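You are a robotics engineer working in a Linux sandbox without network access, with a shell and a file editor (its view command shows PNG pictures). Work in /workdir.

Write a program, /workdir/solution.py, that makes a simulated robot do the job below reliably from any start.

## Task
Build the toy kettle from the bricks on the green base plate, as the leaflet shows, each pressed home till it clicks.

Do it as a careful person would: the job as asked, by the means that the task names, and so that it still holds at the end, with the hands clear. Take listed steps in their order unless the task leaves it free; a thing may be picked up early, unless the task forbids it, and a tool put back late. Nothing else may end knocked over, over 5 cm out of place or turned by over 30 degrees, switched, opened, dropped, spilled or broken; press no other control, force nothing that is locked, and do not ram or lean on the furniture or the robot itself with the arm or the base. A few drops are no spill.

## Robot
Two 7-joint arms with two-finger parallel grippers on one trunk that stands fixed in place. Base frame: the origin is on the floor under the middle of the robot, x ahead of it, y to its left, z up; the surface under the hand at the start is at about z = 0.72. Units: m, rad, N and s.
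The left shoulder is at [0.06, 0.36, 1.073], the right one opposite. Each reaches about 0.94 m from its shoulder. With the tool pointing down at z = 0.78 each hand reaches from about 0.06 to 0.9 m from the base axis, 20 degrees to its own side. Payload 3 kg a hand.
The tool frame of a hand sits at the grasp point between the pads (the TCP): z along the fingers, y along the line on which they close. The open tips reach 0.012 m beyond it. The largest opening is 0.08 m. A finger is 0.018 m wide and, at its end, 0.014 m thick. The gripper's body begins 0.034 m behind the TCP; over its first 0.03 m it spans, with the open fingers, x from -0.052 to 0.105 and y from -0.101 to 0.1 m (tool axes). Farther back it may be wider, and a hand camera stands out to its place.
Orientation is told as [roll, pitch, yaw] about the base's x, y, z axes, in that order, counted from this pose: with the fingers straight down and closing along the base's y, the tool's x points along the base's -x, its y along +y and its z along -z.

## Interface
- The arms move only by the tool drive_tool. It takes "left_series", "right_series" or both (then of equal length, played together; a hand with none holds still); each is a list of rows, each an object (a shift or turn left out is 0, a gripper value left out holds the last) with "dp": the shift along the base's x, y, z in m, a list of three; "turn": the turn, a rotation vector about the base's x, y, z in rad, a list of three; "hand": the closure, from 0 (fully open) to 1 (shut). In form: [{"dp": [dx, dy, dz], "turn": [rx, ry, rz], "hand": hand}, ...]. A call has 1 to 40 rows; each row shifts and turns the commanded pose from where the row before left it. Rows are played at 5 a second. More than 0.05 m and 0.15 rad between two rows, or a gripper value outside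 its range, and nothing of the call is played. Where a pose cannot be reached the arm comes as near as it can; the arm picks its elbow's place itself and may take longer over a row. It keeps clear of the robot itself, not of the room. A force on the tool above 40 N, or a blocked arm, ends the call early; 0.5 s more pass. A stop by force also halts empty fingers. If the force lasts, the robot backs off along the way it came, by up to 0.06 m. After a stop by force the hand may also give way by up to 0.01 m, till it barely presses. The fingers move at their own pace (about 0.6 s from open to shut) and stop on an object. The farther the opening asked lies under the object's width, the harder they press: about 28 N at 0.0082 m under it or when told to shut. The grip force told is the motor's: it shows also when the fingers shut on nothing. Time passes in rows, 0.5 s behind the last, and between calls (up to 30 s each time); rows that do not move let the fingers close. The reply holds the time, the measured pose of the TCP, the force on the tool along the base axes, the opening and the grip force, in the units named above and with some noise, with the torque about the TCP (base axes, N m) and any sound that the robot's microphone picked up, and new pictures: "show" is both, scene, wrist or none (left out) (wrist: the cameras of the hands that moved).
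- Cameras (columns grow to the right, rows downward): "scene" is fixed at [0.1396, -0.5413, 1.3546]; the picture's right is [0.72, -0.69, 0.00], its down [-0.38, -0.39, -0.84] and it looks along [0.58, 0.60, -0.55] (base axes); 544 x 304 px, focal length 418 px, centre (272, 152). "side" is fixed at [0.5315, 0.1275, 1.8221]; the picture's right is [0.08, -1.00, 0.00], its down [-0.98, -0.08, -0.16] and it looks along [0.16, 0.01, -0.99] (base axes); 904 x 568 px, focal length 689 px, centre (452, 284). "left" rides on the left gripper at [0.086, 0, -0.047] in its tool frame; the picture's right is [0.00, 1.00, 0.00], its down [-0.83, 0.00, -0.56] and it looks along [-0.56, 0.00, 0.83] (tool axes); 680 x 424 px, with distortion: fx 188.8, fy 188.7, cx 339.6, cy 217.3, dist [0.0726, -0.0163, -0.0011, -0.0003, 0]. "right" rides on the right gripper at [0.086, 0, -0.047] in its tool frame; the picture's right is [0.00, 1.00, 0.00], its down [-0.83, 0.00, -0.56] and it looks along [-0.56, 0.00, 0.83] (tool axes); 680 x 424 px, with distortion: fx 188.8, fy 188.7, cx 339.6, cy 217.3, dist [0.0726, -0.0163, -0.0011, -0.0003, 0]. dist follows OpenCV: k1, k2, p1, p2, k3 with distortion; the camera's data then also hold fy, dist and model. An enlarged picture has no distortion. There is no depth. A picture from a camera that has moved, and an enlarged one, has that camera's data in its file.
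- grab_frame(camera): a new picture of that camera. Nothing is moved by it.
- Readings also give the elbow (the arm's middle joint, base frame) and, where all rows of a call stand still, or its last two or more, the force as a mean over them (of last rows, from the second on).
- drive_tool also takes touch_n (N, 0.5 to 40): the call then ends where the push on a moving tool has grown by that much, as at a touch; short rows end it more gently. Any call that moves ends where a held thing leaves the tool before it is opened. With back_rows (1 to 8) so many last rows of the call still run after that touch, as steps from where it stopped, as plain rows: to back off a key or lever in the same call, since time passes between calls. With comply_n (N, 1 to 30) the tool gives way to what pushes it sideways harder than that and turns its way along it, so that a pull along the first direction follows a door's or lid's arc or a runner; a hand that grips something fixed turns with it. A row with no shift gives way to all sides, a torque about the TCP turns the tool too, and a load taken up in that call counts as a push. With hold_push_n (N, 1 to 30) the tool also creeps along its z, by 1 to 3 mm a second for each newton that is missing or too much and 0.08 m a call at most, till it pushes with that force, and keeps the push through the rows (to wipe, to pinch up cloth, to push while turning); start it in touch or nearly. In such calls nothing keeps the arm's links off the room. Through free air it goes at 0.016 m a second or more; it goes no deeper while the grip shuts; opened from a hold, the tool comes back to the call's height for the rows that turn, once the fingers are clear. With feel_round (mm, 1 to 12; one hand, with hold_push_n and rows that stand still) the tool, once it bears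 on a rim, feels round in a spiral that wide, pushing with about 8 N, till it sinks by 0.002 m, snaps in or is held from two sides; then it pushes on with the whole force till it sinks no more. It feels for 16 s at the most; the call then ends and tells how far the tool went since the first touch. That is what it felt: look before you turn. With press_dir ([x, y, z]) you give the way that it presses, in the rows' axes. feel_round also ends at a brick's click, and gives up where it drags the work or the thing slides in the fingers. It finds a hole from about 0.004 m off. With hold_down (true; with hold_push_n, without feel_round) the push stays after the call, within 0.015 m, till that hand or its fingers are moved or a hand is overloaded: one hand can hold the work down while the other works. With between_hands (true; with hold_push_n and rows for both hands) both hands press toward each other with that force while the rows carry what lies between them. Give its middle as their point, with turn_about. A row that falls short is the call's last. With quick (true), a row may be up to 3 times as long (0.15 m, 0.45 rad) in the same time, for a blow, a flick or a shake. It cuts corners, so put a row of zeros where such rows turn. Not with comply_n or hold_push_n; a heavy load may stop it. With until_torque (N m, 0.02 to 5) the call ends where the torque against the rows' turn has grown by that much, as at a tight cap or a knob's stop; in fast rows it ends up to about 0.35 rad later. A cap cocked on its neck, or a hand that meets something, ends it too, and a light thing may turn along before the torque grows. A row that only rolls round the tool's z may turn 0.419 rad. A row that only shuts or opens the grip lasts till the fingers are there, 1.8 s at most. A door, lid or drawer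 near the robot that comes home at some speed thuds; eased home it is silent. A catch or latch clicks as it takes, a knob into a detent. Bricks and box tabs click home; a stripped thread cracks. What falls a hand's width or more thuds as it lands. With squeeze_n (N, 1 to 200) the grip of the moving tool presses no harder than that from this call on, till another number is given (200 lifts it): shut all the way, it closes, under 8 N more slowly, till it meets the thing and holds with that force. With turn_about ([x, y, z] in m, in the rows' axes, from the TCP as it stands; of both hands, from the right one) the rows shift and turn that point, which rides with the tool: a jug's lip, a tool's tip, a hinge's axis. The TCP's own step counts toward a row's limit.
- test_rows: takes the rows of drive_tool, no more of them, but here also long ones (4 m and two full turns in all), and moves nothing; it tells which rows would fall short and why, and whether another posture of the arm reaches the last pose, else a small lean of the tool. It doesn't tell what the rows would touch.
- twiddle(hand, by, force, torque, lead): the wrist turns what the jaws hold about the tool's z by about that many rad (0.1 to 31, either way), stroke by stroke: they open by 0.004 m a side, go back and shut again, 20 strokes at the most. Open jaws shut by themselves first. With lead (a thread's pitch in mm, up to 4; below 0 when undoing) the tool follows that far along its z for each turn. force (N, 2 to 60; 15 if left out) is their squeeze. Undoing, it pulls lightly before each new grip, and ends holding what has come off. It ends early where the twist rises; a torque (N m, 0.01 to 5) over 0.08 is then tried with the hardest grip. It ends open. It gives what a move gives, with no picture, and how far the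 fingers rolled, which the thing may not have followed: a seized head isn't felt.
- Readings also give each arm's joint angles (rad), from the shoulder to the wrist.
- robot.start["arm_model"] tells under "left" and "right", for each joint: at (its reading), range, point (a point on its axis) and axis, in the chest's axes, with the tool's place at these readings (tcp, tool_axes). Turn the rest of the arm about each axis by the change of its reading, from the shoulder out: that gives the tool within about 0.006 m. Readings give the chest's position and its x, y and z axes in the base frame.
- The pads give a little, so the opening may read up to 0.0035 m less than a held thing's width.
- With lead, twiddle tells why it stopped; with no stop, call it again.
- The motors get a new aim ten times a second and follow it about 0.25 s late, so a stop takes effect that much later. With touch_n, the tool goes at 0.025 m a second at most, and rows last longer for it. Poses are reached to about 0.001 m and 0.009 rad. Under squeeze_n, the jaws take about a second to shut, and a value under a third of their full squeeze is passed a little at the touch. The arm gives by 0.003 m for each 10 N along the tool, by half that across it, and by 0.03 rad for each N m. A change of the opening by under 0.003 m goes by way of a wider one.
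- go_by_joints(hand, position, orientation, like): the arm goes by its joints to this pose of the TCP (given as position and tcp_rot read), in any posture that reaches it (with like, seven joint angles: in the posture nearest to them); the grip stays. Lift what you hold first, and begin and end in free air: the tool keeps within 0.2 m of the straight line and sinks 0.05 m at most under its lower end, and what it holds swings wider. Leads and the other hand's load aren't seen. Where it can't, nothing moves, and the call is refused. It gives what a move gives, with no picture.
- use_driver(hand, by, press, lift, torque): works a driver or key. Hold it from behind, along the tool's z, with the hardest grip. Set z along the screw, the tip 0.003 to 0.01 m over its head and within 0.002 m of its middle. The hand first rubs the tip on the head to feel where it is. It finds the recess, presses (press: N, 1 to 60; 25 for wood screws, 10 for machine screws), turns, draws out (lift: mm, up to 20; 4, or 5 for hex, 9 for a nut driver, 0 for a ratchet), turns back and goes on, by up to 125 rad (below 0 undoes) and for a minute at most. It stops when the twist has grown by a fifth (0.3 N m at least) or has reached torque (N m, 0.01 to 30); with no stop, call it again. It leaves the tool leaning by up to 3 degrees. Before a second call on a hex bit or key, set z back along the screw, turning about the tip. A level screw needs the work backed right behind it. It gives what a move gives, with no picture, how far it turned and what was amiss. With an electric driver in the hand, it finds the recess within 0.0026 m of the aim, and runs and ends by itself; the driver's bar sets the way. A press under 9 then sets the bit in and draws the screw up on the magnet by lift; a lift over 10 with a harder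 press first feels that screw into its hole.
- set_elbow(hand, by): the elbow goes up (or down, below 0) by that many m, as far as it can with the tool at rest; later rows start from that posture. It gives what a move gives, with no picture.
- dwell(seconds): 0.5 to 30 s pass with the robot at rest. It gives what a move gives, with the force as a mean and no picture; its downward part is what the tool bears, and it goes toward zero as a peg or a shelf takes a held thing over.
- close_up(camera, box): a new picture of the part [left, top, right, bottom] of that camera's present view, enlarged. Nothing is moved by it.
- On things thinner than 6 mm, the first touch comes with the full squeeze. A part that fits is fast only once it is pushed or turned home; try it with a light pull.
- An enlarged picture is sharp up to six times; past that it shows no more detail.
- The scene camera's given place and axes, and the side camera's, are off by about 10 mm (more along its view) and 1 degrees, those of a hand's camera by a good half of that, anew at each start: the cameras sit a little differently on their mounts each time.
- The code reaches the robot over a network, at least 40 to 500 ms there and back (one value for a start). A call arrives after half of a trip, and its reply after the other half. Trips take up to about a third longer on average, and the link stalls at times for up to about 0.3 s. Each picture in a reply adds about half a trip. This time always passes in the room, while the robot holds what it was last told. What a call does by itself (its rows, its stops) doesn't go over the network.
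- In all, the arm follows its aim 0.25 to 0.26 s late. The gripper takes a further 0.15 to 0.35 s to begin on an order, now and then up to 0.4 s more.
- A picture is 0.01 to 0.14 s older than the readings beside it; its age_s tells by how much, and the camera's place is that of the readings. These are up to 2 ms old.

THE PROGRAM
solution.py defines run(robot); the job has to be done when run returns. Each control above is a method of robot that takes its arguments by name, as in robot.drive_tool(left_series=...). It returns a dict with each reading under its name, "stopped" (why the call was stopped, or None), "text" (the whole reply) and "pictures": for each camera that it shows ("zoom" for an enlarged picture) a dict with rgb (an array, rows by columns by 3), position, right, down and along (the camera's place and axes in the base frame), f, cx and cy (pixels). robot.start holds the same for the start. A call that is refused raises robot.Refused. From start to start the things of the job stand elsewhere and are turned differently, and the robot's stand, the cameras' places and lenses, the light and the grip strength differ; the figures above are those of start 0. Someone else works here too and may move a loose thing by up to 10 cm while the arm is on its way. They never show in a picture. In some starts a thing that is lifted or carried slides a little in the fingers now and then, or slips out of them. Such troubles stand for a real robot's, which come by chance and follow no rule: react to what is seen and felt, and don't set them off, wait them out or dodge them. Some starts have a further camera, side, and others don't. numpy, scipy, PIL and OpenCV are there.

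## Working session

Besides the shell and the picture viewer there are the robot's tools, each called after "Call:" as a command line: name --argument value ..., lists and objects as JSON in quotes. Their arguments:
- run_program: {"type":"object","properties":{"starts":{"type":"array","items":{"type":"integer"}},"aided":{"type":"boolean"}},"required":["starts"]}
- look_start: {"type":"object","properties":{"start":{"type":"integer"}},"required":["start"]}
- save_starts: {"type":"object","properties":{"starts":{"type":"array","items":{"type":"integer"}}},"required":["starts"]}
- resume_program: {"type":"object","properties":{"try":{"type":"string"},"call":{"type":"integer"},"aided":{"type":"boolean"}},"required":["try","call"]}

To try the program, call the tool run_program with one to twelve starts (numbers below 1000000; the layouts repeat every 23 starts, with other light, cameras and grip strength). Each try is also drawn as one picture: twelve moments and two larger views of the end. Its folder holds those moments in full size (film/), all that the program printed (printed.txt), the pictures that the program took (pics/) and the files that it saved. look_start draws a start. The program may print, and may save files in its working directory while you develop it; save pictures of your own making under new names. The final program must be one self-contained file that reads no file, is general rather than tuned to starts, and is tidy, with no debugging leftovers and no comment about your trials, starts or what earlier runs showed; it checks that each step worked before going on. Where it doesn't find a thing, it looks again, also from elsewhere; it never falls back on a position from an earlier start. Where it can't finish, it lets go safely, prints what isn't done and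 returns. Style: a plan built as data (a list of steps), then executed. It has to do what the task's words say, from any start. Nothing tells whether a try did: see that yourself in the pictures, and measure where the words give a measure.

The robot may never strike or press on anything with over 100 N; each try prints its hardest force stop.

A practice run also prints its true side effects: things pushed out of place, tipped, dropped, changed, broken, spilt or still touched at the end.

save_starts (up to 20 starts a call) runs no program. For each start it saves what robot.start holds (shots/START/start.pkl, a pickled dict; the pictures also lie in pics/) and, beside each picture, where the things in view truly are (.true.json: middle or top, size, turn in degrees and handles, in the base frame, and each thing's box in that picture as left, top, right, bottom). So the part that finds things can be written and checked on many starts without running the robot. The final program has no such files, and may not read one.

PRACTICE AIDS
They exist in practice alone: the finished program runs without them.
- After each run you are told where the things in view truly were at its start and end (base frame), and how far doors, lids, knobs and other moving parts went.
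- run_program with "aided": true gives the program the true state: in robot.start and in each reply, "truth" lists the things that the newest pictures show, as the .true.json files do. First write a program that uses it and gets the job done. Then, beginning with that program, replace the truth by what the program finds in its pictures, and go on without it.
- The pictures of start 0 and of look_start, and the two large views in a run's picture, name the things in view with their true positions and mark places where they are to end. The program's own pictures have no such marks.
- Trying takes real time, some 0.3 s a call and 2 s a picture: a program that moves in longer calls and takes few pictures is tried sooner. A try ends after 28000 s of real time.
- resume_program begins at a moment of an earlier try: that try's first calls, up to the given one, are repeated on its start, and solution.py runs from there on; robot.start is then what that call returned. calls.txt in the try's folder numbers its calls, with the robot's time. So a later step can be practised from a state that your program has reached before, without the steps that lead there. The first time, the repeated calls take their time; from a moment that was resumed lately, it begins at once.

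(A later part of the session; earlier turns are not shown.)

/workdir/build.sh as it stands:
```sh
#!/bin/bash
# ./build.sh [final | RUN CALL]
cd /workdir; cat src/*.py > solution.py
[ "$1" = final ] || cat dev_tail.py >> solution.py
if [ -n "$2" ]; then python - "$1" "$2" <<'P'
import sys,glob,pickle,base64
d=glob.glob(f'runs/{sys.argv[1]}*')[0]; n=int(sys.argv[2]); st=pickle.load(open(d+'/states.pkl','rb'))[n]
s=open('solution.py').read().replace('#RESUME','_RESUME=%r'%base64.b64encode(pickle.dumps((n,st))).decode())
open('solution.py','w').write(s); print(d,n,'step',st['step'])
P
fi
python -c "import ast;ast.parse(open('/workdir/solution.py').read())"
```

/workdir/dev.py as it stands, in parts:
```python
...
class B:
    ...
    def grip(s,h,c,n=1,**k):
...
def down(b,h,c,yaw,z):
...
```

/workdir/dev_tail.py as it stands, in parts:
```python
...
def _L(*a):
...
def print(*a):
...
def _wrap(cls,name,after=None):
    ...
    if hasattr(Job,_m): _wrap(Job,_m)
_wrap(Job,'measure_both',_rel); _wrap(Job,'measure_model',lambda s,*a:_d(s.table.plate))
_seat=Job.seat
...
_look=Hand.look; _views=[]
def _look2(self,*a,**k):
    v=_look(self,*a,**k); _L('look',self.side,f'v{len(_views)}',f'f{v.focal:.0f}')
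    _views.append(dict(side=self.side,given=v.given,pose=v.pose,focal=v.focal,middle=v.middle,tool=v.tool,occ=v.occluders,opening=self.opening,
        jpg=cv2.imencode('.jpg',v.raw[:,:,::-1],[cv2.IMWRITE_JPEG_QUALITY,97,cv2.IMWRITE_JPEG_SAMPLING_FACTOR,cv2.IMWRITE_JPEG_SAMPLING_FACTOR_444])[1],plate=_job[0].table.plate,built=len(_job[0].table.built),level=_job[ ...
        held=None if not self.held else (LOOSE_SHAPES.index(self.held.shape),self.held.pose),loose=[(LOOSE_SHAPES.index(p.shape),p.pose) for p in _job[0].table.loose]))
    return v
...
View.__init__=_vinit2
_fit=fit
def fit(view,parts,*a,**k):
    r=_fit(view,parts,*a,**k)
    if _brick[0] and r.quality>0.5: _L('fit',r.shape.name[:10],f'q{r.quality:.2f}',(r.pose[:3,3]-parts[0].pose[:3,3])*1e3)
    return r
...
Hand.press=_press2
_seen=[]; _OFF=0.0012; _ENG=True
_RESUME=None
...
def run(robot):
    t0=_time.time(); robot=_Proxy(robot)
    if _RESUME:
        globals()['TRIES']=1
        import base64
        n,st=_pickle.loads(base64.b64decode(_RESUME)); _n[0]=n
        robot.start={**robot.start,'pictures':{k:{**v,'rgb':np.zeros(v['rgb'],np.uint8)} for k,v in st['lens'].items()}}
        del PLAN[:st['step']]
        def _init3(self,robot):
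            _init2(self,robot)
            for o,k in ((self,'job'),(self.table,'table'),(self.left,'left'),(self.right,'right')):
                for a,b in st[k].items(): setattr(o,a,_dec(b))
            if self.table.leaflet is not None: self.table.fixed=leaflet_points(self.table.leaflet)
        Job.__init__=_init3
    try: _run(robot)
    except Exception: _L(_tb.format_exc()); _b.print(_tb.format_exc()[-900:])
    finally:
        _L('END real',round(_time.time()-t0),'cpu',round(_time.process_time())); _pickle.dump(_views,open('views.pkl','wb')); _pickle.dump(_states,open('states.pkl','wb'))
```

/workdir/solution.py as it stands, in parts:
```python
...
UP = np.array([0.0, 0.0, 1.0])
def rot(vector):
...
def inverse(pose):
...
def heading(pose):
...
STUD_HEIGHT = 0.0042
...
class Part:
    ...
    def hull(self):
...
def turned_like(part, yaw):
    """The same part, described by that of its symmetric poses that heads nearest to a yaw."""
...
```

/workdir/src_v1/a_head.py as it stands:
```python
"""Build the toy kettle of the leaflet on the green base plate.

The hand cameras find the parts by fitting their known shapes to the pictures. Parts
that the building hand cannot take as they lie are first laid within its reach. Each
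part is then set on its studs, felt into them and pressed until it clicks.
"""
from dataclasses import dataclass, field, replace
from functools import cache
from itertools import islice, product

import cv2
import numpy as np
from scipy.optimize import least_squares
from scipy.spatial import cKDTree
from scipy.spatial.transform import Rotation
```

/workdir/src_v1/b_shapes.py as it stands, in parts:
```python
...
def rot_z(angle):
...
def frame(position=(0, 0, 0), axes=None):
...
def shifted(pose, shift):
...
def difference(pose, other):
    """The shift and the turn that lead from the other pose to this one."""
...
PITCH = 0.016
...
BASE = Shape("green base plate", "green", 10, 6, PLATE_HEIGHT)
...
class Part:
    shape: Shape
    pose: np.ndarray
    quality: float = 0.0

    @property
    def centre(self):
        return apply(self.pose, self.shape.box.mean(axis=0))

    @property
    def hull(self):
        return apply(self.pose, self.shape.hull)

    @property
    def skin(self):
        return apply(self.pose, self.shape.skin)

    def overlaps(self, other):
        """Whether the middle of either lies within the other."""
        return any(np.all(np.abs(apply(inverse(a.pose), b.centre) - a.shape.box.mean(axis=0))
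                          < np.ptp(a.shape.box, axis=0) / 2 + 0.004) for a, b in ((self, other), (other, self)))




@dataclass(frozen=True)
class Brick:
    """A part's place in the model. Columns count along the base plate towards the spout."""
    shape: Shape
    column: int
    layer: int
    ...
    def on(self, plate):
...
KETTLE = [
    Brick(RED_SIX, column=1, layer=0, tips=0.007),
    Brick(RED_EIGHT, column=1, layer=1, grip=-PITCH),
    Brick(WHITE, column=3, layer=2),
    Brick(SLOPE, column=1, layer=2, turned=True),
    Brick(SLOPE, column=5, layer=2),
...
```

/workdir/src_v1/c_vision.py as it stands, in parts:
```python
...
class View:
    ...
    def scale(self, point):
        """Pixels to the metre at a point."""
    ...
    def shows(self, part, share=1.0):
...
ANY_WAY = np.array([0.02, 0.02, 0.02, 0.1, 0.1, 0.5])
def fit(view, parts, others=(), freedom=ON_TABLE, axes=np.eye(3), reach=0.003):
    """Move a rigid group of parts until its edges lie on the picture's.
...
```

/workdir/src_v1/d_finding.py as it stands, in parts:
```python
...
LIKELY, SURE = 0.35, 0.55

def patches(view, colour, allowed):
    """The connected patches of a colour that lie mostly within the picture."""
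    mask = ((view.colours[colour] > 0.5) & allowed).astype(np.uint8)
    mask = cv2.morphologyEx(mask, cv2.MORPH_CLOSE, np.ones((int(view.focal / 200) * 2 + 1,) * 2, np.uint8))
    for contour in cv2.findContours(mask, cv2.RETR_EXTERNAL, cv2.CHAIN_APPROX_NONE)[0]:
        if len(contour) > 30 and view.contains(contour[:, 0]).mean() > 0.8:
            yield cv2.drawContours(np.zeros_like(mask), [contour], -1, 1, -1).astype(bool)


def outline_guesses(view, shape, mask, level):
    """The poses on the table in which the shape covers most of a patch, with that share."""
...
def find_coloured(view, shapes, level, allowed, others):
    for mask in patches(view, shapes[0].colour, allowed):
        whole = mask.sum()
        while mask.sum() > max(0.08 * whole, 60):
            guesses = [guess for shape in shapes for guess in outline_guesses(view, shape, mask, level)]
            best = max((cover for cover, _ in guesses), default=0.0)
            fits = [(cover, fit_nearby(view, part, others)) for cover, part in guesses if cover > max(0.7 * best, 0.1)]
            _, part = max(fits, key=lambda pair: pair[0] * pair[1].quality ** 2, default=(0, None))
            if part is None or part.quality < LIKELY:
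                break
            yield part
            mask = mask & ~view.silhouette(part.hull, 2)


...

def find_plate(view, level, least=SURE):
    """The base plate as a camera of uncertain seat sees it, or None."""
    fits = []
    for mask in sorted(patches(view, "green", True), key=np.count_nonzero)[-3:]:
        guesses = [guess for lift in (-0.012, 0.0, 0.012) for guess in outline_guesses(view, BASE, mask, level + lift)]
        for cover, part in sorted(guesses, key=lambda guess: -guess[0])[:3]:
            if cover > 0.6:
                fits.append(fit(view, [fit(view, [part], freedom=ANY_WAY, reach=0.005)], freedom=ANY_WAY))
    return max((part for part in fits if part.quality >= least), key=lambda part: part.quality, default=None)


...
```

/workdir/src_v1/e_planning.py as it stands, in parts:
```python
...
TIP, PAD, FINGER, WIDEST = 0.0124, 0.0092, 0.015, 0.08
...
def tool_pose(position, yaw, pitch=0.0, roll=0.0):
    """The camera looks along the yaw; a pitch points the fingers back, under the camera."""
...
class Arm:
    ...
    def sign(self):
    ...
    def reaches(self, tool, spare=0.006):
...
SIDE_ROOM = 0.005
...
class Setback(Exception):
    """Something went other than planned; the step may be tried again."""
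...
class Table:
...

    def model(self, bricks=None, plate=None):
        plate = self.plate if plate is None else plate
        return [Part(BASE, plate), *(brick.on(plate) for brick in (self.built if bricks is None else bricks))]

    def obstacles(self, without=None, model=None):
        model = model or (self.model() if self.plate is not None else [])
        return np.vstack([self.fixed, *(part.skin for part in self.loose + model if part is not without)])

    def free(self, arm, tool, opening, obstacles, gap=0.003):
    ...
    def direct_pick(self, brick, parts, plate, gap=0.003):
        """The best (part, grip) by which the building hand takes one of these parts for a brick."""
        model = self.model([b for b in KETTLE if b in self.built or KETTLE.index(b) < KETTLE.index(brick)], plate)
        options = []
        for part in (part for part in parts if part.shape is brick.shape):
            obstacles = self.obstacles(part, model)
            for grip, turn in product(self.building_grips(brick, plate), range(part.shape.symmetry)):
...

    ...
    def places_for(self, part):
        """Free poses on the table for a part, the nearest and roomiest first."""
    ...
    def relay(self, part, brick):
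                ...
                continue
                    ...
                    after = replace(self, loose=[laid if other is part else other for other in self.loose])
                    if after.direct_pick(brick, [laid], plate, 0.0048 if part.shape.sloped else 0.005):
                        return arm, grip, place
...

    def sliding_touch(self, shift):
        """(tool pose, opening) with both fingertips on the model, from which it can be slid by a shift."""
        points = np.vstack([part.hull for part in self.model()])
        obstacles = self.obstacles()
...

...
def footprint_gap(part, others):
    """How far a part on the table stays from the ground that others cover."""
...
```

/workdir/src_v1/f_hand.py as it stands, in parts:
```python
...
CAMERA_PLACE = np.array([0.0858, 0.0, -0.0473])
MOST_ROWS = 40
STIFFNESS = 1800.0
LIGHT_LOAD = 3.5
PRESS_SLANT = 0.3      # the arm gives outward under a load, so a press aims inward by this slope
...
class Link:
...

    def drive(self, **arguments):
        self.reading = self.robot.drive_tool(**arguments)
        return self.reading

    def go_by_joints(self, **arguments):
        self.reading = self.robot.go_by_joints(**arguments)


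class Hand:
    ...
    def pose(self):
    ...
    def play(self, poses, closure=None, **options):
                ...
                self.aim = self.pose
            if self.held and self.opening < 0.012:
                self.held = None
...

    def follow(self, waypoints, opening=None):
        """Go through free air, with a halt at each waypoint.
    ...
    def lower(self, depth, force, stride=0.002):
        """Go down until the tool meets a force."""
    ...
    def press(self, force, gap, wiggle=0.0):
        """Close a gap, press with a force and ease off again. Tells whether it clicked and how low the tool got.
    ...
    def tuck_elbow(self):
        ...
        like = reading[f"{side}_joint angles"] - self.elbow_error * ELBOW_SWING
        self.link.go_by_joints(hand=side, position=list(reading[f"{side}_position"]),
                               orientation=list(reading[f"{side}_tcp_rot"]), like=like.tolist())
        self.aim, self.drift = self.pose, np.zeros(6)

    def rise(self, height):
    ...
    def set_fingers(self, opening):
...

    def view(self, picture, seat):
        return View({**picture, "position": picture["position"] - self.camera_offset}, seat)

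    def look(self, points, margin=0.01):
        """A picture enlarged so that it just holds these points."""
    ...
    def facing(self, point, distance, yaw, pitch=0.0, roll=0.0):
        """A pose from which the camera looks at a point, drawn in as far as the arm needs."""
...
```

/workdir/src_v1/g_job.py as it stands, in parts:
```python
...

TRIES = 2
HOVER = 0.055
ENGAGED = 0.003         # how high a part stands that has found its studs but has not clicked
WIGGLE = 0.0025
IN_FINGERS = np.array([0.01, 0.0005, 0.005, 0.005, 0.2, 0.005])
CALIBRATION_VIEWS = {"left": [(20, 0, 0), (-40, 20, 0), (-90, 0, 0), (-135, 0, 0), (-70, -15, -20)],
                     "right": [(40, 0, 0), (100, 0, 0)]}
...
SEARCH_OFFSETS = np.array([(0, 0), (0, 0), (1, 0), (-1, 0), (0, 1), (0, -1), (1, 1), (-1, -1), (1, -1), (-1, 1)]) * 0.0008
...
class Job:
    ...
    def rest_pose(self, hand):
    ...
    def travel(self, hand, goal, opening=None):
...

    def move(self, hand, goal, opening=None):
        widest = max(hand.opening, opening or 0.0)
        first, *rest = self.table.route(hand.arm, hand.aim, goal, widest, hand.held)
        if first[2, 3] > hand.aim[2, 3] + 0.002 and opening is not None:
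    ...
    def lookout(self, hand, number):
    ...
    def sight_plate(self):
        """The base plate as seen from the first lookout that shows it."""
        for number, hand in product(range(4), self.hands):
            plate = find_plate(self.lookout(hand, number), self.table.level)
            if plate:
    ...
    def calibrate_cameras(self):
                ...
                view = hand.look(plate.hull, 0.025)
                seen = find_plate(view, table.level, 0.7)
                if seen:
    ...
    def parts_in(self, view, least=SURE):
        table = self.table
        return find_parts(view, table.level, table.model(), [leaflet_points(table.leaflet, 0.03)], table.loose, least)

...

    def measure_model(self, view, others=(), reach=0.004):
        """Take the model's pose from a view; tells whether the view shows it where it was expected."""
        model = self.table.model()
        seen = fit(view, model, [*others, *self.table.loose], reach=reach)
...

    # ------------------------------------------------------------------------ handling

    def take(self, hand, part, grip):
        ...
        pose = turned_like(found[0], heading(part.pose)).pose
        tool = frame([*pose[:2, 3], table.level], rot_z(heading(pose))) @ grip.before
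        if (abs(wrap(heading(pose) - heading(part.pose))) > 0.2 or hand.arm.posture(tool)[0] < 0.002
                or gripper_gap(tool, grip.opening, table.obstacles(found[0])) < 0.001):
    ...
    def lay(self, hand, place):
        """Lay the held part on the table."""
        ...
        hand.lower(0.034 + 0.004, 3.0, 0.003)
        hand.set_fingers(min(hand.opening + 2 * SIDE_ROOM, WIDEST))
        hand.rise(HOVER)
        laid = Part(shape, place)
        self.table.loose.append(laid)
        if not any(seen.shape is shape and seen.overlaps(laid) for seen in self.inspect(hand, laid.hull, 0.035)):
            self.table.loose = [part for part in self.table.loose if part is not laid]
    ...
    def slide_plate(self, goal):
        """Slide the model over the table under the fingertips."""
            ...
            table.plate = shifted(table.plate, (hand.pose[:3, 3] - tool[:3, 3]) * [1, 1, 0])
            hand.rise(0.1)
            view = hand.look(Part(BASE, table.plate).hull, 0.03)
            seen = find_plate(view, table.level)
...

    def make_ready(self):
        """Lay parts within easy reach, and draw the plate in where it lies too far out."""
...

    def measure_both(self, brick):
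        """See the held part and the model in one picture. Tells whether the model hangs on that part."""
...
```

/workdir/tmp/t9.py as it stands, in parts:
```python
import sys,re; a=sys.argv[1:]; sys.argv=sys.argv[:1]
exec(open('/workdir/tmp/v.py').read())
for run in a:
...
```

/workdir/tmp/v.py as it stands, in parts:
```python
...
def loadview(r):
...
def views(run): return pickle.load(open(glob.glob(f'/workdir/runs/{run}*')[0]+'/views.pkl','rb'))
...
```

```bash
cd /workdir && W=200 ./L 024 203 222; cat > tmp/t10.py <<'E'
import sys,re,time; a=sys.argv[1:]; sys.argv=sys.argv[:1]
exec(open('/workdir/tmp/v.py').read())
V=views(a[0])
for i,r in enumerate(V):
    if r['held'] or not r['built']: continue
    v=loadview(r); b=v.model[-1]
    if not v.shows(b,0.6) or v.scale(b.centre)<1500: continue
    m=fit(v,v.model,v.loose,reach=0.004)
    if m.quality<.5: continue
    model=[Part(BASE,m.pose)]+[k.on(m.pose) for k in KETTLE[:r['built']]]
    o=fit(v,[model[-1]],model[:-1]); d=difference(o.pose,model[-1].pose)
    lat=[fit(v,[replace(p,pose=shifted(p.pose,m.pose[:3,:3]@[x*PITCH,y*PITCH,0])) for p in model],v.loose).quality for x,y in((1,0),(-1,0),(0,1),(0,-1))]
    # next brick (absent)
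    nb=KETTLE[r['built']].on(m.pose) if r['built']<11 else None
    n=fit(v,[nb],model) if nb else o
    print(i,r['built'],b.shape.name[:12],f'mq{m.quality:.2f} own{o.quality:.2f}',(d[:3]*1e3).round(1),'lat',np.round(lat,2),f'absent q{n.quality:.2f}',(difference(n.pose,nb.pose)[:2]*1e3).round(1) if nb else '')
E
python tmp/t10.py 024
```

```text
#203 . l 2 [627.3 -75.5 735.6] err [-0.54 0.05 0.18] [0.26 -0.02 0.01] F [-0.8, 0.5, 0.1] o31.2 
#203 seat <white two-by-t c3>
#204 . l 21 [747.5 112.3 800.5] err [0.24 0.17 -0.1] [0.19 -0.26 0.08] F [0.1, 0.8, 0.0] o31.2 rel [-0.26 0.28 20.1] rot [0.23 0.23 0.08]
#205 . l 3 [747.4 111.7 790.6] err [0.14 -0.43 0.] [-0.21 0.15 0.02] F [0.3, -0.3, -0.7] o31.2 rel [0.47 0.17 10.2] rot [-0.11 -0.23 0.02]
#205 measure_both <white two-by-t c3>
#206 look left v11 f464
#206 fit white two- q0.93 [-0.21 -0.05 0.23]
#206 measure_model [<white two-by-t [747.16 111.36 775.52] -98.0 q0.93>]
#206 fit green base q0.80 [-0.02 -0.41 0.11]
#206 -> True [744.97 95.63 720.02] -97.9
#206 -> False rel [0.14 -0.03 10.2] rot [-0.19 -0.45 -0.09] held [-0.33 -0.2 15.58] [0.08 -0.22 -0.04]
#207 . l 3 [747.2 111.9 786.4] err [-0.18 0.18 0.3] [0.05 -0.1 -0.04] F [0.3, 0.1, 0.0] o31.2 rel [-0.17 -0.18 6.] rot [0.1 0.07 -0.04]
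#207 OFFSET [0.1 -1.2 0.]
#208 . l 3 [747.5 110.2 786.2] err [0.01 -0.32 0.1] [0.05 -0.1 -0.04] F [-0.6, 1.1, 0.4] o31.2 rel [1.47 0.35 5.8] rot [0.1 0.07 -0.04]
#209 . l 29 [747.7 110.2 784.8] err [3.35 -1.46 11.31] [0.1 -0.63 -0.04] F [0.5, 0.7, 16.4] o31.2 rel [1.41 0.69 4.4] rot [0.61 0.18 -0.04]
#210 . l 4 [747.7 110.2 784.8] err [3.91 -1.67 13.31] [-0.03 -0.73 -0.16] F [1.9, 0.4, 20.2] o31.2 rel [1.44 0.72 4.4] rot [0.73 0.07 -0.16]
#211 . l 4 [747.4 109.8 785.] err [-0.3 -0.4 0.2] [-0.03 0.14 -0.15] F [-0.7, 0.0, 1.5] o31.2 rel [1.91 0.25 4.6] rot [-0.13 -0.05 -0.15]
#212 look left v12 f452
#212 ENGAGED VIEW 12
#212 PRINT seat white two-by-two brick False 4.4
#213 . l 3 [747.3 111.6 789.2] err [-0.08 -0.12 -0.4] [-0.03 0.14 -0.15] F [-0.1, 0.2, -0.3] o31.2 rel [0.14 -0.1 8.8] rot [-0.13 -0.05 -0.15]
#213 measure_both <white two-by-t c3>
#214 look left v13 f469
#214 fit white two- q0.93 [-0.05 -0.03 0.19]
#214 measure_model [<white two-by-t [746.95 110.91 773.77] -98.0 q0.93>]
#214 fit green base q0.84 [-0.08 0.03 0.02]
#214 -> True [744.89 95.65 720.02] -98.0
#214 -> False rel [0.2 -0.09 8.8] rot [-0.18 0.04 -0.05] held [-0.37 -0.24 15.58] [0.12 -0.13 -0.06]
#215 . l 3 [747.5 111.5 786.1] err [0.13 -0.3 -0.] [0.06 0.17 -0.05] F [-0.1, -0.2, 0.0] o31.2 rel [0.27 0.13 5.7] rot [-0.18 0.04 -0.05]
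#216 . l 29 [747.2 112.3 780.4] err [2.97 -0.63 6.91] [0.05 -0.34 0.06] F [2.8, 0.2, 11.2] o31.2 rel [-0.5 -0.14 -0.] rot [0.33 0.1 0.06] heard: click, click
#217 . l 2 [747.8 112. 780.6] err [0.6 -0.3 0.2] [0.04 0. 0.01] F [-0.1, 0.3, 0.8] o31.2 rel [-0.27 0.4 0.2] rot [-0.01 0.04 0.01]
#218 look left v14 f452
#218 ENGAGED VIEW 14
#218 PRINT seat white two-by-two brick True -0.0
#218 -> True 
#219 . l 2 [747.8 112.1 780.6] err [0.6 -0.2 0.2] [0.04 0. 0.01] F [0.7, 0.0, -0.2] o41.2 
#220 . l 4 [747.9 111.7 835.5] err [0.7 -0.6 0.1] [0.04 0. 0.01] F [-0.2, 0.4, 0.2] o41.2 
#221 look left v15 f426
#221 measure_model 
#221 -> True [745.4 95.78 720.02] -97.9
#221 SNAP 221 step 6
#221 build <red sloped bri c1>
#221 SNAP 221 step 6
#221 take left <red sloped bri [796.06 389.25 719.98] 135.1 q0.76> <grip c0.0 [0. 0. 15.4] sw[0. -0. 0.] y180 o42>
#222 . l 10 [795.8 389.2 790.3] err [-0.26 -0.05 -0.08] [-0.28 -0.12 0.25] F [0.2, 0.0, 0.7] o41.2 
#222 inspect left .. 0.0350
3 1 red two-by-s mq0.68 own0.38 [-0.4 -2.   0.1] lat [0.55 0.6  0.4  0.4 ] absent q0.16 [ 0.3 -0.1]
4 1 red two-by-s mq0.83 own0.82 [-0.1  0.   0. ] lat [0.7  0.75 0.47 0.47] absent q0.17 [0.3 0.3]
8 2 red two-by-e mq0.61 own0.32 [-0.6 -2.4  0.1] lat [0.47 0.53 0.23 0.26] absent q0.29 [ 0.1 -0.4]
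9 2 red two-by-e mq0.75 own0.78 [-0.2  0.   0. ] lat [0.62 0.68 0.35 0.34] absent q0.24 [-0.6  2.1]
15 3 white two-by mq0.77 own0.90 [-0.2 -0.1  0. ] lat [0.52 0.59 0.3  0.33] absent q0.16 [-1.4 -0.8]
19 4 red sloped b mq0.73 own0.67 [-0.1 -0.   0. ] lat [0.53 0.57 0.26 0.27] absent q0.29 [-0.9  0. ]
23 5 red sloped b mq0.75 own0.69 [-0.  0.  0.] lat [0.56 0.61 0.25 0.27] absent q0.21 [-0.7  0.1]
27 6 yellow two-b mq0.74 own0.83 [-0.1  0.   0. ] lat [0.47 0.53 0.27 0.28] absent q0.36 [-1.5 -0.3]
31 7 red sloped b mq0.74 own0.71 [-0.1  0.  -0. ] lat [0.46 0.56 0.16 0.19] absent q0.22 [-0.3  0.5]
35 8 blue one-by- mq0.70 own0.79 [-0.3  0.1 -0. ] lat [0.43 0.47 0.24 0.25] absent q0.18 [ 0.1 -2. ]
43 9 blue one-by- mq0.72 own0.86 [-0.1  0.3 -0. ] lat [0.45 0.53 0.22 0.24] absent q0.14 [-1.  -0.8]
47 10 yellow two-b mq0.74 own0.80 [-0.1 -0.1 -0. ] lat [0.46 0.53 0.21 0.21] absent q0.18 [ 0.1 -0.1]
51 11 blue arch br mq0.73 own0.83 [-0.2  0.1 -0. ] lat [0.48 0.54 0.26 0.25] absent q0.83 
```

```bash
cd /workdir && python - <<'E'
import re
def sub(path, old, new, count=1):
    s=open(path).read(); assert old in s, (path, old); open(path,'w').write(s.replace(old,new,count))

# ---- finding: plate with bricks on it
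sub('src/d_finding.py','''def patches(view, colour, allowed):
    """The connected patches of a colour that lie mostly within the picture."""
    mask = ((view.colours[colour] > 0.5) & allowed).astype(np.uint8)
    mask = cv2.morphologyEx(mask, cv2.MORPH_CLOSE, np.ones((int(view.focal / 200) * 2 + 1,) * 2, np.uint8))
''','''def patches(view, mask):
    """The connected patches of a mask that lie mostly within the picture."""
    mask = cv2.morphologyEx(mask.astype(np.uint8), cv2.MORPH_CLOSE, np.ones((int(view.focal / 200) * 2 + 1,) * 2, np.uint8))
''')
sub('src/d_finding.py','for mask in patches(view, shapes[0].colour, allowed):','for mask in patches(view, (view.colours[shapes[0].colour] > 0.5) & allowed):')
sub('src/d_finding.py','''def find_plate(view, level, least=SURE):
    """The base plate as a camera of uncertain seat sees it, or None."""
    fits = []
    for mask in sorted(patches(view, "green", True), key=np.count_nonzero)[-3:]:
        guesses = [guess for lift in (-0.012, 0.0, 0.012) for guess in outline_guesses(view, BASE, mask, level + lift)]
        for cover, part in sorted(guesses, key=lambda guess: -guess[0])[:3]:
            if cover > 0.6:
                fits.append(fit(view, [fit(view, [part], freedom=ANY_WAY, reach=0.005)], freedom=ANY_WAY))
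''','''def find_plate(view, level, bricks=(), least=SURE):
    """The base plate, with these bricks on it, as a camera of uncertain seat sees it, or None."""
    green, fits = view.colours["green"] > 0.5, []
    masks = (mask & green for mask in patches(view, view.colours["white"] < 0.5 if bricks else green))
    for mask in sorted((mask for mask in masks if mask.sum() > 200), key=np.count_nonzero)[-3:]:
        guesses = [guess for lift in (-0.012, 0.0, 0.012) for guess in outline_guesses(view, BASE, mask, level + lift)]
        for cover, part in sorted(guesses, key=lambda guess: -guess[0])[:3]:
            for turn in (0, np.pi)[:1 + bool(bricks)] if cover > 0.6 else ():
                rough = fit(view, model(part.pose @ frame(axes=rot_z(turn)), bricks), freedom=ANY_WAY, reach=0.005)
                fits.append(fit(view, model(rough.pose, bricks), freedom=ANY_WAY))
''')
sub('src/b_shapes.py','''



@dataclass(frozen=True)''','''


@dataclass(frozen=True)''')
open('src/b_shapes.py','w').write(open('src/b_shapes.py').read() ) if False else None
s=open('src/b_shapes.py').read().rstrip('\n')+'''


def model(plate, bricks):
    return [Part(BASE, plate), *(brick.on(plate) for brick in bricks)]


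'''
open('src/b_shapes.py','w').write(s)
sub('src/e_planning.py','''    def model(self, bricks=None, plate=None):
        plate = self.plate if plate is None else plate
        return [Part(BASE, plate), *(brick.on(plate) for brick in (self.built if bricks is None else bricks))]

    def obstacles(self, without=None, model=None):
        model = model or (self.model() if self.plate is not None else [])
        return np.vstack([self.fixed, *(part.skin for part in self.loose + model if part is not without)])
''','''    @property
    def model(self):
        return [] if self.plate is None else model(self.plate, self.built)

    def obstacles(self, without=None, standing=None):
        parts = self.loose + (standing or self.model)
        return np.vstack([self.fixed, *(part.skin for part in parts if part is not without)])
''')
sub('src/e_planning.py','''        model = self.model([b for b in KETTLE if b in self.built or KETTLE.index(b) < KETTLE.index(brick)], plate)
''','''        standing = model(plate, KETTLE[:KETTLE.index(brick)])
''')
sub('src/e_planning.py','obstacles = self.obstacles(part, model)','obstacles = self.obstacles(part, standing)')
sub('src/e_planning.py','for part in self.model()])','for part in self.model])')
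sub('src/e_planning.py','0.0048 if part.shape.sloped else 0.005','0.0048')
E
grep -n "model" src/e_planning.py src/d_finding.py tmp/t6.py | head -30
```

```text
src/e_planning.py:171:    def model(self):
src/e_planning.py:172:        return [] if self.plate is None else model(self.plate, self.built)
src/e_planning.py:175:        parts = self.loose + (standing or self.model)
src/e_planning.py:212:        standing = model(plate, KETTLE[:KETTLE.index(brick)])
src/e_planning.py:292:        """(tool pose, opening) with both fingertips on the model, from which it can be slid by a shift."""
src/e_planning.py:293:        points = np.vstack([part.hull for part in self.model])
src/d_finding.py:136:                rough = fit(view, model(part.pose @ frame(axes=rot_z(turn)), bricks), freedom=ANY_WAY, reach=0.005)
src/d_finding.py:137:                fits.append(fit(view, model(rough.pose, bricks), freedom=ANY_WAY))
```

```bash
cd /workdir && python - <<'E'
def sub(path, old, new, count=1):
    s=open(path).read(); assert old in s, (path, old); open(path,'w').write(s.replace(old,new,count))
sub('src/a_head.py','from dataclasses','from contextlib import suppress\nfrom dataclasses')
sub('src/f_hand.py','''    def drive(self, **arguments):
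        self.reading = self.robot.drive_tool(**arguments)
        return self.reading

    def go_by_joints(self, **arguments):
        self.reading = self.robot.go_by_joints(**arguments)
''','''    def drive(self, **arguments):
        try:
            self.reading = self.robot.drive_tool(**arguments)
        except self.robot.Refused as refusal:
            raise Setback(f"a move was refused: {refusal}") from refusal
        return self.reading
''')
sub('src/f_hand.py','''        self.link.go_by_joints(hand=side, position=list(reading[f"{side}_position"]),
                               orientation=list(reading[f"{side}_tcp_rot"]), like=like.tolist())
        self.aim, self.drift = self.pose, np.zeros(6)
''','''        with suppress(self.link.robot.Refused):
            self.link.reading = self.link.robot.go_by_joints(
                hand=side, position=list(reading[f"{side}_position"]),
                orientation=list(reading[f"{side}_tcp_rot"]), like=like.tolist())
            self.aim, self.drift = self.pose, np.zeros(6)
''')
sub('src/f_hand.py','self.opening < 0.012','self.opening < 0.008')
sub('src/f_hand.py','''    def view(self, picture, seat):''','''    def let_go(self):
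        self.set_fingers(min(self.opening + 2 * SIDE_ROOM, WIDEST))
        self.rise(HOVER)

    def view(self, picture, seat):''')
sub('src/f_hand.py','MOST_ROWS = 40\n','MOST_ROWS = 40\nHOVER = 0.055\n')
sub('src/e_planning.py','''    def sliding_touch(self, shift):''','''    def parking(self, arm, tool, held, opening):
        """The nearest place at which a held part can be laid down."""
        obstacles = self.obstacles()
        for place in self.places_for(Part(held.shape, tool @ held.pose)):
            there = place @ inverse(held.pose)
            if arm.reaches(there, 0.015) and self.free(arm, there, opening + 2 * SIDE_ROOM, obstacles, 0.008):
                return place
        raise Setback(f"there is no room to lay the {held.shape.name} down")

    def sliding_touch(self, shift):''')

s=open('src/g_job.py').read()
s=s.replace('''TRIES = 2
HOVER = 0.055
''','''TRIES = 6
''').replace('''IN_FINGERS = np.array([0.01, 0.0005, 0.005, 0.005, 0.2, 0.005])
''','''AS_GRIPPED = np.array([0.01, 0.0005, 0.0002, 0.005, 0.005, 0.005])
SLID = np.array([0.01, 0.0005, 0.005, 0.005, 0.2, 0.005])
ON_STUDS = np.array([0.001, 0.001, 0.005, 0.001, 0.001, 0.02])
''')
s=s.replace('table.model()','table.model').replace('self.table.model()','self.table.model')
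s=s.replace('''    def move(self, hand, goal, opening=None):
''','''    def move(self, hand, goal, opening=None):
        opening = None if hand.held else opening
''')
s=s.replace('plate = find_plate(self.lookout(hand, number), self.table.level)','plate = find_plate(self.lookout(hand, number), self.table.level, self.table.built)')
s=s.replace('find_plate(view, table.level, 0.7)','find_plate(view, table.level, least=0.7)')
a=s.index('    def measure_model(self'); b=s.index('    # ------------------------------------------------------------------------ handling')
s=s[:a]+'''    def measure_model(self, view, others=()):
        """Take the model's pose from a view, which has to show it close to where it was expected."""
        table = self.table
        others = [*others, *table.loose]
        seen = fit(view, table.model, others, reach=0.004)
        studs_aside = (seen.pose @ frame([x, y, 0]) for x, y in ((PITCH, 0), (-PITCH, 0), (0, PITCH), (0, -PITCH)))
        if seen.quality < SURE or any(fit(view, model(pose, table.built), others).quality > seen.quality + 0.03
                                      for pose in studs_aside):
            raise Setback("the model is not where it was")
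        table.plate = frame([*seen.pose[:2, 3], table.level], rot_z(heading(seen.pose)))

    def check_model(self, hand):
        view = hand.look(np.vstack([part.hull for part in self.table.model]))
        self.measure_model(view, [Part(hand.held.shape, view.tool @ hand.held.pose)] if hand.held else [])

    def refind_model(self):
        """Find the model anew, wherever it has got to."""
        table, hand = self.table, self.left
        before = seen = Part(BASE, table.plate)
        for _ in range(3):
            self.travel(hand, hand.facing(seen.centre, 0.24, np.radians(-40)))
            seen = find_plate(hand.look(seen.hull, 0.06), table.level, table.built)
            if seen:
                pose = seen.pose if table.built else turned_like(seen, -np.pi / 2).pose
                table.plate = frame([*pose[:2, 3], table.level], rot_z(heading(pose)))
                self.check_model(hand)
                return table.plate[:3, 3] - before.pose[:3, 3]
            seen = self.sight_plate()
        raise Setback("the model cannot be made out")

'''+s[b:]
s=s.replace('''        tool = frame([*pose[:2, 3], table.level], rot_z(heading(pose))) @ grip.before
''','''        tool = frame([*pose[:2, 3], table.level], rot_z(heading(pose))) @ grip.before
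''')
s=s.replace('''        hand.set_fingers(min(hand.opening + 2 * SIDE_ROOM, WIDEST))
        hand.rise(HOVER)
        laid''','''        hand.let_go()
        laid''')
a=s.index('            hand.rise(0.1)\n'); b=s.index('    def make_ready')
s=s[:a]+'''            hand.rise(HOVER)
            self.refind_model()

'''+s[b:]
a=s.index('    def measure_both')
s=s[:a]+'''    def measure_load(self, view):
        """See how the part sits in the fingers; it may have slid there."""
        hand = self.left

        def fitted(x, z, pitch, freedom):
            pose = view.tool @ frame([x, 0, z], rot([0, pitch, 0])) @ hand.held.pose
            return fit(view, [Part(hand.held.shape, pose)], self.table.model, freedom, view.tool[:3, :3], 0.002)

        seen, slid = fitted(0, 0, 0, AS_GRIPPED), [fitted(0, 0, 0, SLID)]
        if max(seen.quality, slid[0].quality) < 0.7:
            slid += [fitted(*slide, SLID) for slide in product(np.arange(-3, 4) * 0.004, (0, 0.004, 0.008), (-0.2, 0, 0.2))]
        seen = max([seen, *slid], key=lambda part: part.quality + 0.07 * (part is seen))
        if seen.quality < SURE:
            raise Setback(f"the {seen.shape.name} is not as it should be in the fingers")
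        hand.held = replace(seen, pose=inverse(view.tool) @ seen.pose)
        return seen

    def look_at_load(self, brick):
        hand = self.left
        load = Part(brick.shape, hand.pose @ hand.held.pose)
        return hand.look(np.vstack([load.hull, brick.on(self.table.plate).hull]), 0.018)

    def aim_at_studs(self, brick):
        view = self.look_at_load(brick)
        self.measure_model(view, [self.measure_load(view)])

    def model_hangs(self, brick):
        """After a small lift: whether the model came along. If not, the aim is taken anew."""
        table, view = self.table, self.look_at_load(brick)
        load = self.measure_load(view)
        lift = load.pose[:3, 3] - brick.on(table.plate).pose[:3, 3] - ENGAGED * UP
        seen = max((fit(view, model(shifted(table.plate, share * lift), table.built), [load], ANY_WAY, reach=0.004)
                    for share in (0, 1)), key=lambda part: part.quality)
        if seen.quality < SURE or brick.on(seen.pose).pose[2, 3] - brick.on(table.plate).pose[2, 3] > lift[2] / 2:
            return True
        self.measure_model(view, [load])
        return False

    def seat(self, brick):
        """Bring the held part on to its studs and press. Tells whether it went home."""
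        table, hand = self.table, self.left
        beside = [other for other in table.built if other.layer == brick.layer
                  and footprint_gap(brick.on(table.plate), [other.on(table.plate)]) < 0.002]
        away = sum(np.sign(brick.column - other.column) for other in beside) * 0.0025
        above = max([other.shape.height for other in beside], default=0.0) + STUD_HEIGHT + 0.006
        top = max(part.hull[:, 2].max() for part in table.model) - brick.on(table.plate).pose[2, 3]

        def tool(height, along=0.0, across=0.0):
            place = shifted(brick.on(table.plate).pose, table.plate[:3, :3] @ [along, across, height])
            return place @ inverse(hand.held.pose)

        self.travel(hand, tool(top + 0.024, away))
        self.aim_at_studs(brick)
        hand.follow([tool(above, away)])
        self.aim_at_studs(brick)
        if beside:
            hand.follow([tool(above, away)])
            if hand.lower(above - STUD_HEIGHT - 0.003, 3.0, 0.004):
                raise Setback(f"the {brick.shape.name} met something on its way down")
        engaged = False
        for along, across in SEARCH_OFFSETS:
            hand.follow([tool(STUD_HEIGHT + 0.0015, along, across)])
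            clicked, low = hand.press(20.0, 0.0015, 0.0 if engaged else WIGGLE)
            height = low - tool(0)[2, 3]
            print("seat", brick.shape.name, clicked, round(height * 1e3, 2))
            if clicked or height < ENGAGED / 2:
                return True
            if engaged or height < ENGAGED + 0.0002:
                return False
            hand.follow([tool(STUD_HEIGHT + 0.005)])
            engaged = self.model_hangs(brick)
        raise Setback(f"the {brick.shape.name} does not find its studs")

    def over(self, brick, height):
        return brick.on(self.table.plate).pose @ tool_pose([brick.grip, 0, height + TIP], np.pi * brick.turned)

    def stands_proud(self, brick):
        """Whether a brick that was set is seen higher than its place."""
        table, hand = self.table, self.left
        self.travel(hand, self.over(brick, brick.tips + HOVER))
        view = hand.look(np.vstack([part.hull for part in table.model]))
        table.built.remove(brick)
        try:
            self.measure_model(view, [brick.on(table.plate)])
        finally:
            table.built.append(brick)
        place = brick.on(table.plate)
        seen = max((fit(view, [replace(place, pose=shifted(place.pose, z * UP))], table.model[:-1], ON_STUDS, reach=0.002)
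                    for z in (0, ENGAGED)), key=lambda part: part.quality)
        off = seen.pose[:3, 3] - place.pose[:3, 3]
        print("stands", brick.shape.name, round(seen.quality, 2), off * 1e3)
        if seen.quality < 0.5 or np.linalg.norm(off[:2]) > 0.002:
            table.built.remove(brick)
            raise Setback(f"the {brick.shape.name} is not in its place")
        return off[2] > ENGAGED / 2

    def press_home(self, brick):
        """Press a part that sits on its studs with the closed fingertips. Tells whether it went home."""
        hand, height = self.left, brick.shape.box[1, 2]
        hand.follow([self.over(brick, height + 0.012)], 0.0)
        hand.follow([self.over(brick, height + 0.005)])
        clicked, low = hand.press(37.0 if len(brick.shape.studs) > 8 else 22.0, 0.002)
        print("home", brick.shape.name, clicked, round((low - self.over(brick, height)[2, 3]) * 1e3, 2))
        hand.rise(0.012)
        return clicked or low - self.over(brick, height)[2, 3] < ENGAGED / 2

    def build(self, brick):
        table, hand, home = self.table, self.left, False
        if brick not in table.built:
            self.make_ready()
            pick = table.direct_pick(brick, table.loose, table.plate)
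            if not pick:
                raise Setback(f"the {brick.shape.name} cannot be reached")
            self.take(hand, *pick)
            home = self.seat(brick)
            table.built.append(brick)
            hand.let_go()
        if self.stands_proud(brick) or not home:
            if not self.press_home(brick) or self.stands_proud(brick):
                raise Setback(f"the {brick.shape.name} does not go home")

    def put_plate_back(self):
        if np.linalg.norm(self.home[:2, 3] - self.table.plate[:2, 3]) > 0.03:
            self.slide_plate(self.home)

    def withdraw(self):
        for hand in self.hands:
            self.move(hand, self.rest_pose(hand), WIDEST)

    # ------------------------------------------------------------------------ after a setback

    def recover(self):
        """Get clear, see where the model is, and lay down what is held."""
        table = self.table
        for hand in self.hands:
            if hand.pose[2, 3] < table.level + 0.12:
                hand.rise(HOVER) if hand.held else hand.let_go()
        if table.plate is not None:
            jump = self.refind_model()
            if np.linalg.norm(jump) > 0.03:
                self.home = shifted(self.home, jump)
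        for hand in self.hands:
            if hand.held:
                self.lay(hand, table.parking(hand.arm, hand.aim, hand.held, hand.opening))

    def give_up(self):
        with suppress(Setback):
            self.recover()
        for hand in self.hands:
            with suppress(Setback):
                if hand.held:
                    hand.lower(hand.pose[2, 3] - self.table.level, 3.0, 0.004)
                    hand.let_go()
                self.move(hand, self.rest_pose(hand), WIDEST)


PLAN = [
    ("calibrate the hand cameras on the base plate", Job.calibrate_cameras, ()),
    ("locate the leaflet", Job.locate_leaflet, ()),
    ("find the loose parts", Job.survey, ()),
    ("bring the parts and the plate within reach", Job.make_ready, ()),
    *((f"set the {brick.shape.name} at column {brick.column + 1}", Job.build, (brick,)) for brick in KETTLE),
    ("slide the model back to where the plate lay", Job.put_plate_back, ()),
    ("take the hands away", Job.withdraw, ()),
]


def run(robot):
    job = Job(robot)
    for number, (name, action, arguments) in enumerate(PLAN):
        for attempt in range(TRIES):
            try:
                if attempt:
                    job.recover()
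                action(job, *arguments)
                break
            except Setback as setback:
                print(f"Setback while trying to {name}: {setback}")
        else:
            job.give_up()
            print("Not done:", "; ".join(name for name, _, _ in PLAN[number:]))
            return
    print("The kettle is built.")
'''
open('src/g_job.py','w').write(s)

s=open('dev_tail.py').read()
s=s.replace("_wrap(Job,'measure_both',_rel); ","_wrap(Job,'aim_at_studs',_rel); _wrap(Job,'model_hangs',_rel); ")
s=s.replace("_seen=[]; _OFF=0.0012; _ENG=True","_seen=[]; _OFF=0; _ENG=False")
s=s.replace("        globals()['TRIES']=1\n","")
s=s.replace("if _brick[0] and r.quality>0.5: _L(","if _brick[0] and r.quality>0.5 and r.shape is not BASE and _nf[0]<4: _nf[0]+=1; _L(")
s=s.replace("_fit=fit\n","_fit=fit; _nf=[0]\n").replace("    v=_look(self,*a,**k); _L(","    _nf[0]=0; v=_look(self,*a,**k); _L(")
open('dev_tail.py','w').write(s)
E
sed -i 's/T\.model()/T.model/' tmp/t6.py; ./build.sh; python -m pyflakes solution.py 2>/dev/null | head; cat tmp/vis.py | head -20; python tmp/t6.py 2 3 | tail -20
```

```text
import sys; sys.path.insert(0,'/workdir/tmp')
from data import *; from mont import mont
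import glob,time
np.set_printoptions(suppress=True,linewidth=200,precision=2)
for f in sorted(glob.glob('/workdir/src/*.py')): exec(compile(open(f).read(),f,'exec'))
def shape_of(n):
    for k,s in (('base',BASE),('six',RED_SIX),('eight',RED_EIGHT),('white',WHITE),('slope',SLOPE),('yellow',YELLOW),('one-by',POST),('arch',ARCH)):
        if k in n: return s
def true_part(t):
    s=shape_of(t['name'])
    return Part(s,frame([*t['centre'][:2],t['foot_top_z'][0]],rot_z(np.radians(t['yaw']+(90 if s is POST else 0)))))
def draw(view,parts,others=(),z=1,crop=None):
    im=cv2.resize(np.clip(view.rgb[:,:,::-1],0,255).astype(np.uint8),None,fx=z,fy=z,interpolation=cv2.INTER_CUBIC)
    for p in parts:
        e=visible_edges(view,[p],[q for q in list(parts)+list(others) if q is not p])
        for u in view.project(apply(p.pose,e.points)):
            cv2.circle(im,tuple(((u+.5)*z*8-4).astype(int).tolist()),6 if z>1 else 3,(255,255,0),-1,cv2.LINE_AA,3)
    return im
R0=np.diag([-1.,1,-1])
def debias(D):
2 2s L:barch R:wy-two R:ry-sixc3.3 L:rlopedc2.7 L:rlopedc7.6 drag52 ...........
3 2s R:ry-six R:barch L:rloped R:wy-twoc1.0 L:rlopedc2.7 L:rlopedc3.7 drag68 ...........
```

```bash
cd /workdir && python - <<'E'
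def sub(path, old, new, count=1):
    s=open(path).read(); assert old in s, (path, old); open(path,'w').write(s.replace(old,new,count))
sub('src/g_job.py','''    def measure_model(self, view, others=()):
        """Take the model's pose from a view, which has to show it close to where it was expected."""
        table = self.table
        others = [*others, *table.loose]
        seen = fit(view, table.model, others, reach=0.004)
''','''    def measure_model(self, view, others=(), doubtful=None):
        """Take the model's pose from a view, which has to show it close to where it was expected."""
        table = self.table
        others, bricks = [*others, *table.loose], [brick for brick in table.built if brick is not doubtful]
        seen = fit(view, model(table.plate, bricks), others, reach=0.004)
''')
sub('src/g_job.py','fit(view, model(pose, table.built), others).quality','fit(view, model(pose, bricks), others).quality')
sub('src/g_job.py','''        table.built.remove(brick)
        try:
            self.measure_model(view, [brick.on(table.plate)])
        finally:
            table.built.append(brick)
''','''        self.measure_model(view, [brick.on(table.plate)], brick)
''')
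E
./build.sh
```

```text
(no output)
```

Call:
run_program --starts '[48,49,51]'

```text
start 48: the program ran to its end; ended at 467 s after 273 calls; force stops 0; side effects: none; picture: runs/025_start48/film.png
truly, at the start (base frame, m): green base plate middle [0.786, 0.051, 0.725], turned -89.0 degrees; red two-by-six brick middle [0.845, -0.194, 0.732], turned -66.0 degrees; red two-by-eight brick middle [0.755, 0.314, 0.732], turned -108.0 degrees; white two-by-two brick middle [0.773, -0.087, 0.732], turned 52.0 degrees; red two-by-two sloped brick middle [0.938, 0.323, 0.732], turned -77.0 degrees; red two-by-two sloped brick middle [0.739, 0.201, 0.732], turned 119.0 degrees; red two-by-two sloped brick middle [0.855, 0.34, 0.732], turned -92.0 degrees; yellow two-by-two building plate middle [0.654, -0.105, 0.725], turned -118.0 degrees; blue one-by-two brick middle [0.72, 0.428, 0.732], turned 60.0 degrees; blue one-by-two brick middle [0.644, 0.35, 0.732], turned 120.0 degrees; blue two-by-four arch brick middle [0.663, -0.013, 0.732], turned -97.0 degrees; yellow two-by-two building plate middle [0.659, 0.212, 0.725], turned 68.0 degrees
truly, at the end (base frame, m): green base plate middle [0.74, 0.076, 0.725], turned -89.0 degrees; red two-by-six brick middle [0.74, 0.092, 0.738], turned -89.0 degrees; red two-by-eight brick middle [0.74, 0.076, 0.76], turned -89.0 degrees; white two-by-two brick middle [0.701, -0.062, 0.732], turned 68.0 degrees; red two-by-two sloped brick middle [0.81, 0.226, 0.732], turned 178.0 degrees; red two-by-two sloped brick middle [0.739, 0.201, 0.732], turned 119.0 degrees; red two-by-two sloped brick middle [0.81, 0.414, 0.732], turned -91.0 degrees; yellow two-by-two building plate middle [0.654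, -0.105, 0.725], turned -118.0 degrees; blue one-by-two brick middle [0.72, 0.428, 0.732], turned 60.0 degrees; blue one-by-two brick middle [0.644, 0.35, 0.732], turned 120.0 degrees; blue two-by-four arch brick middle [0.629, -0.016, 0.732], turned -113.0 degrees; yellow two-by-two building plate middle [0.659, 0.212, 0.725], turned 68.0 degrees
Setback while trying to set the red two-by-eight brick at column 2: the red two-by-eight brick does not go home
Setback while trying to set the red two-by-eight brick at column 2: the model cannot be made out
Setback while trying to set the red two-by-eight brick at column 2: the model cannot be made out
Setback while trying to set the red two-by-eight brick at column 2: the model cannot be made out
Setback while trying to set the red two-by-eight brick at column 2: the model cannot be made out
Setback while trying to set the red two-by-eight brick at column 2: the model cannot be made out
Not done: set the red two-by-eight brick at column 2; set the white two-by-two brick at column 4; set the red sloped brick at column 2; set the red sl

start 49: the program ran to its end; ended at 1202 s after 623 calls; force stops 0; side effects: none; picture: runs/025_start49/film.png
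truly, at the start (base frame, m): green base plate middle [0.784, 0.062, 0.725], turned -58.0 degrees; red two-by-six brick middle [0.7, -0.278, 0.732], turned -78.0 degrees; red two-by-eight brick middle [0.757, 0.39, 0.732], turned -112.0 degrees; white two-by-two brick middle [0.824, -0.114, 0.732], turned 72.0 degrees; red two-by-two sloped brick middle [0.888, 0.429, 0.732], turned -92.0 degrees; red two-by-two sloped brick middle [0.76, 0.192, 0.732], turned 112.0 degrees; red two-by-two sloped brick middle [0.859, 0.278, 0.732], turned -83.0 degrees; yellow two-by-two building plate middle [0.649, -0.037, 0.725], turned -104.0 degrees; blue one-by-two brick middle [0.646, 0.373, 0.732], turned 86.0 degrees; blue one-by-two brick middle [0.691, 0.462, 0.732], turned 108.0 degrees; blue two-by-four arch brick middle [0.759, -0.152, 0.732], turned -85.0 degrees; yellow two-by-two building plate middle [0.628, 0.166, 0.725], turned 106.0 degrees
truly, at the end (base frame, m): green base plate middle [0.784, 0.061, 0.725], turned -56.0 degrees; red two-by-six brick middle [0.775, 0.075, 0.738], turned -56.0 degrees; red two-by-eight brick middle [0.784, 0.061, 0.757], turned -56.0 degrees; white two-by-two brick middle [0.775, 0.075, 0.777], turned 34.0 degrees; red two-by-two sloped brick middle [0.811, 0.022, 0.776], turned 124.0 degrees; red two-by-two sloped brick middle [0.757, 0.101, 0.777], turned 124.0 degrees; red two-by-two sloped brick middle [0.793, 0.048, 0.777], turned -56.0 degrees; yellow two-by-two building plate middle [0.82, 0.009, 0.79], turned -55.0 degrees; blue one-by-two brick middle [0.762, 0.094, 0.796], turned 34.0 degrees; blue one-by-two brick middle [0.789, 0.055, 0.796], turned 34.0 degrees; blue two-by-four arch brick middle [0.775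, 0.075, 0.815], turned 125.0 degrees; yellow two-by-two building plate middle [0.775, 0.075, 0.79], turned 124.0 degrees
Setback while trying to set the blue one-by-two brick at column 6: the part slipped out of the fingers
Setback while trying to slide the model back to where the plate lay: the base plate is nowhere to be seen
Setback while trying to slide the model back to where the plate lay: the base plate is nowhere to be seen
Setback while trying to slide the model back to where the plate lay: the base plate is nowhere to be seen
Setback while trying to slide the model back to where the plate lay: the base plate is nowhere to be seen
Setback while trying to slide the model back to where the plate lay: the base plate is nowhere to be seen
Setback while trying to slide the model back to where the plate lay: the base plate is nowhere to be seen
Not done: slide the model back to where the plate lay; take the hands away

start 51: the program ran to its end; ended at 1185 s after 665 calls; force stops 0; side effects: none; picture: runs/025_start51/film.png
truly, at the start (base frame, m): green base plate middle [0.818, 0.097, 0.725], turned -86.0 degrees; red two-by-six brick middle [0.671, -0.204, 0.732], turned -56.0 degrees; red two-by-eight brick middle [0.748, 0.36, 0.732], turned -76.0 degrees; white two-by-two brick middle [0.821, -0.144, 0.732], turned 102.0 degrees; red two-by-two sloped brick middle [0.927, 0.319, 0.732], turned -115.0 degrees; red two-by-two sloped brick middle [0.854, 0.297, 0.732], turned 109.0 degrees; red two-by-two sloped brick middle [0.845, 0.373, 0.732], turned -63.0 degrees; yellow two-by-two building plate middle [0.646, 0.004, 0.725], turned -105.0 degrees; blue one-by-two brick middle [0.694, 0.345, 0.732], turned 93.0 degrees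; blue one-by-two brick middle [0.715, 0.483, 0.732], turned 80.0 degrees; blue two-by-four arch brick middle [0.711, -0.017, 0.732], turned -73.0 degrees; yellow two-by-two building plate middle [0.671, 0.19, 0.725], turned 122.0 degrees
truly, at the end (base frame, m): green base plate middle [0.818, 0.096, 0.725], turned -83.0 degrees; red two-by-six brick middle [0.816, 0.112, 0.738], turned -83.0 degrees; red two-by-eight brick middle [0.818, 0.096, 0.757], turned -83.0 degrees; white two-by-two brick middle [0.816, 0.112, 0.777], turned 97.0 degrees; red two-by-two sloped brick middle [0.824, 0.048, 0.777], turned 97.0 degrees; red two-by-two sloped brick middle [0.812, 0.143, 0.777], turned 97.0 degrees; red two-by-two sloped brick middle [0.82, 0.08, 0.777], turned -83.0 degrees; yellow two-by-two building plate middle [0.826, 0.032, 0.789], turned -83.0 degrees; blue one-by-two brick middle [0.819, 0.088, 0.796], turned 7.0 degrees; blue one-by-two brick middle [0.813, 0.135, 0.796], turned 7.0 degrees; blue two-by-four arch brick middle [0.816, 0.112, 0.815], turned -83.0 degrees; yellow two-by-two building plate middle [0.816, 0.112, 0.789], turned 97.0 degrees
Setback while trying to bring the parts and the plate within reach: the part slipped out of the fingers
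Setback while trying to bring the parts and the plate within reach: the white two-by-two brick is not where it was
Setback while trying to slide the model back to where the plate lay: the model cannot be made out
Setback while trying to slide the model back to where the plate lay: the base plate is nowhere to be seen
Setback while trying to slide the model back to where the plate lay: the model cannot be made out
Setback while trying to slide the model back to where the plate lay: the model cannot be made out
Setback while trying to slide the model back to where the plate lay: the model cannot be made out
Setback while trying to slide the model back to where the plate lay: the model cannot be made out
Not done: slide the model back to where the plate lay; take the hands away
```

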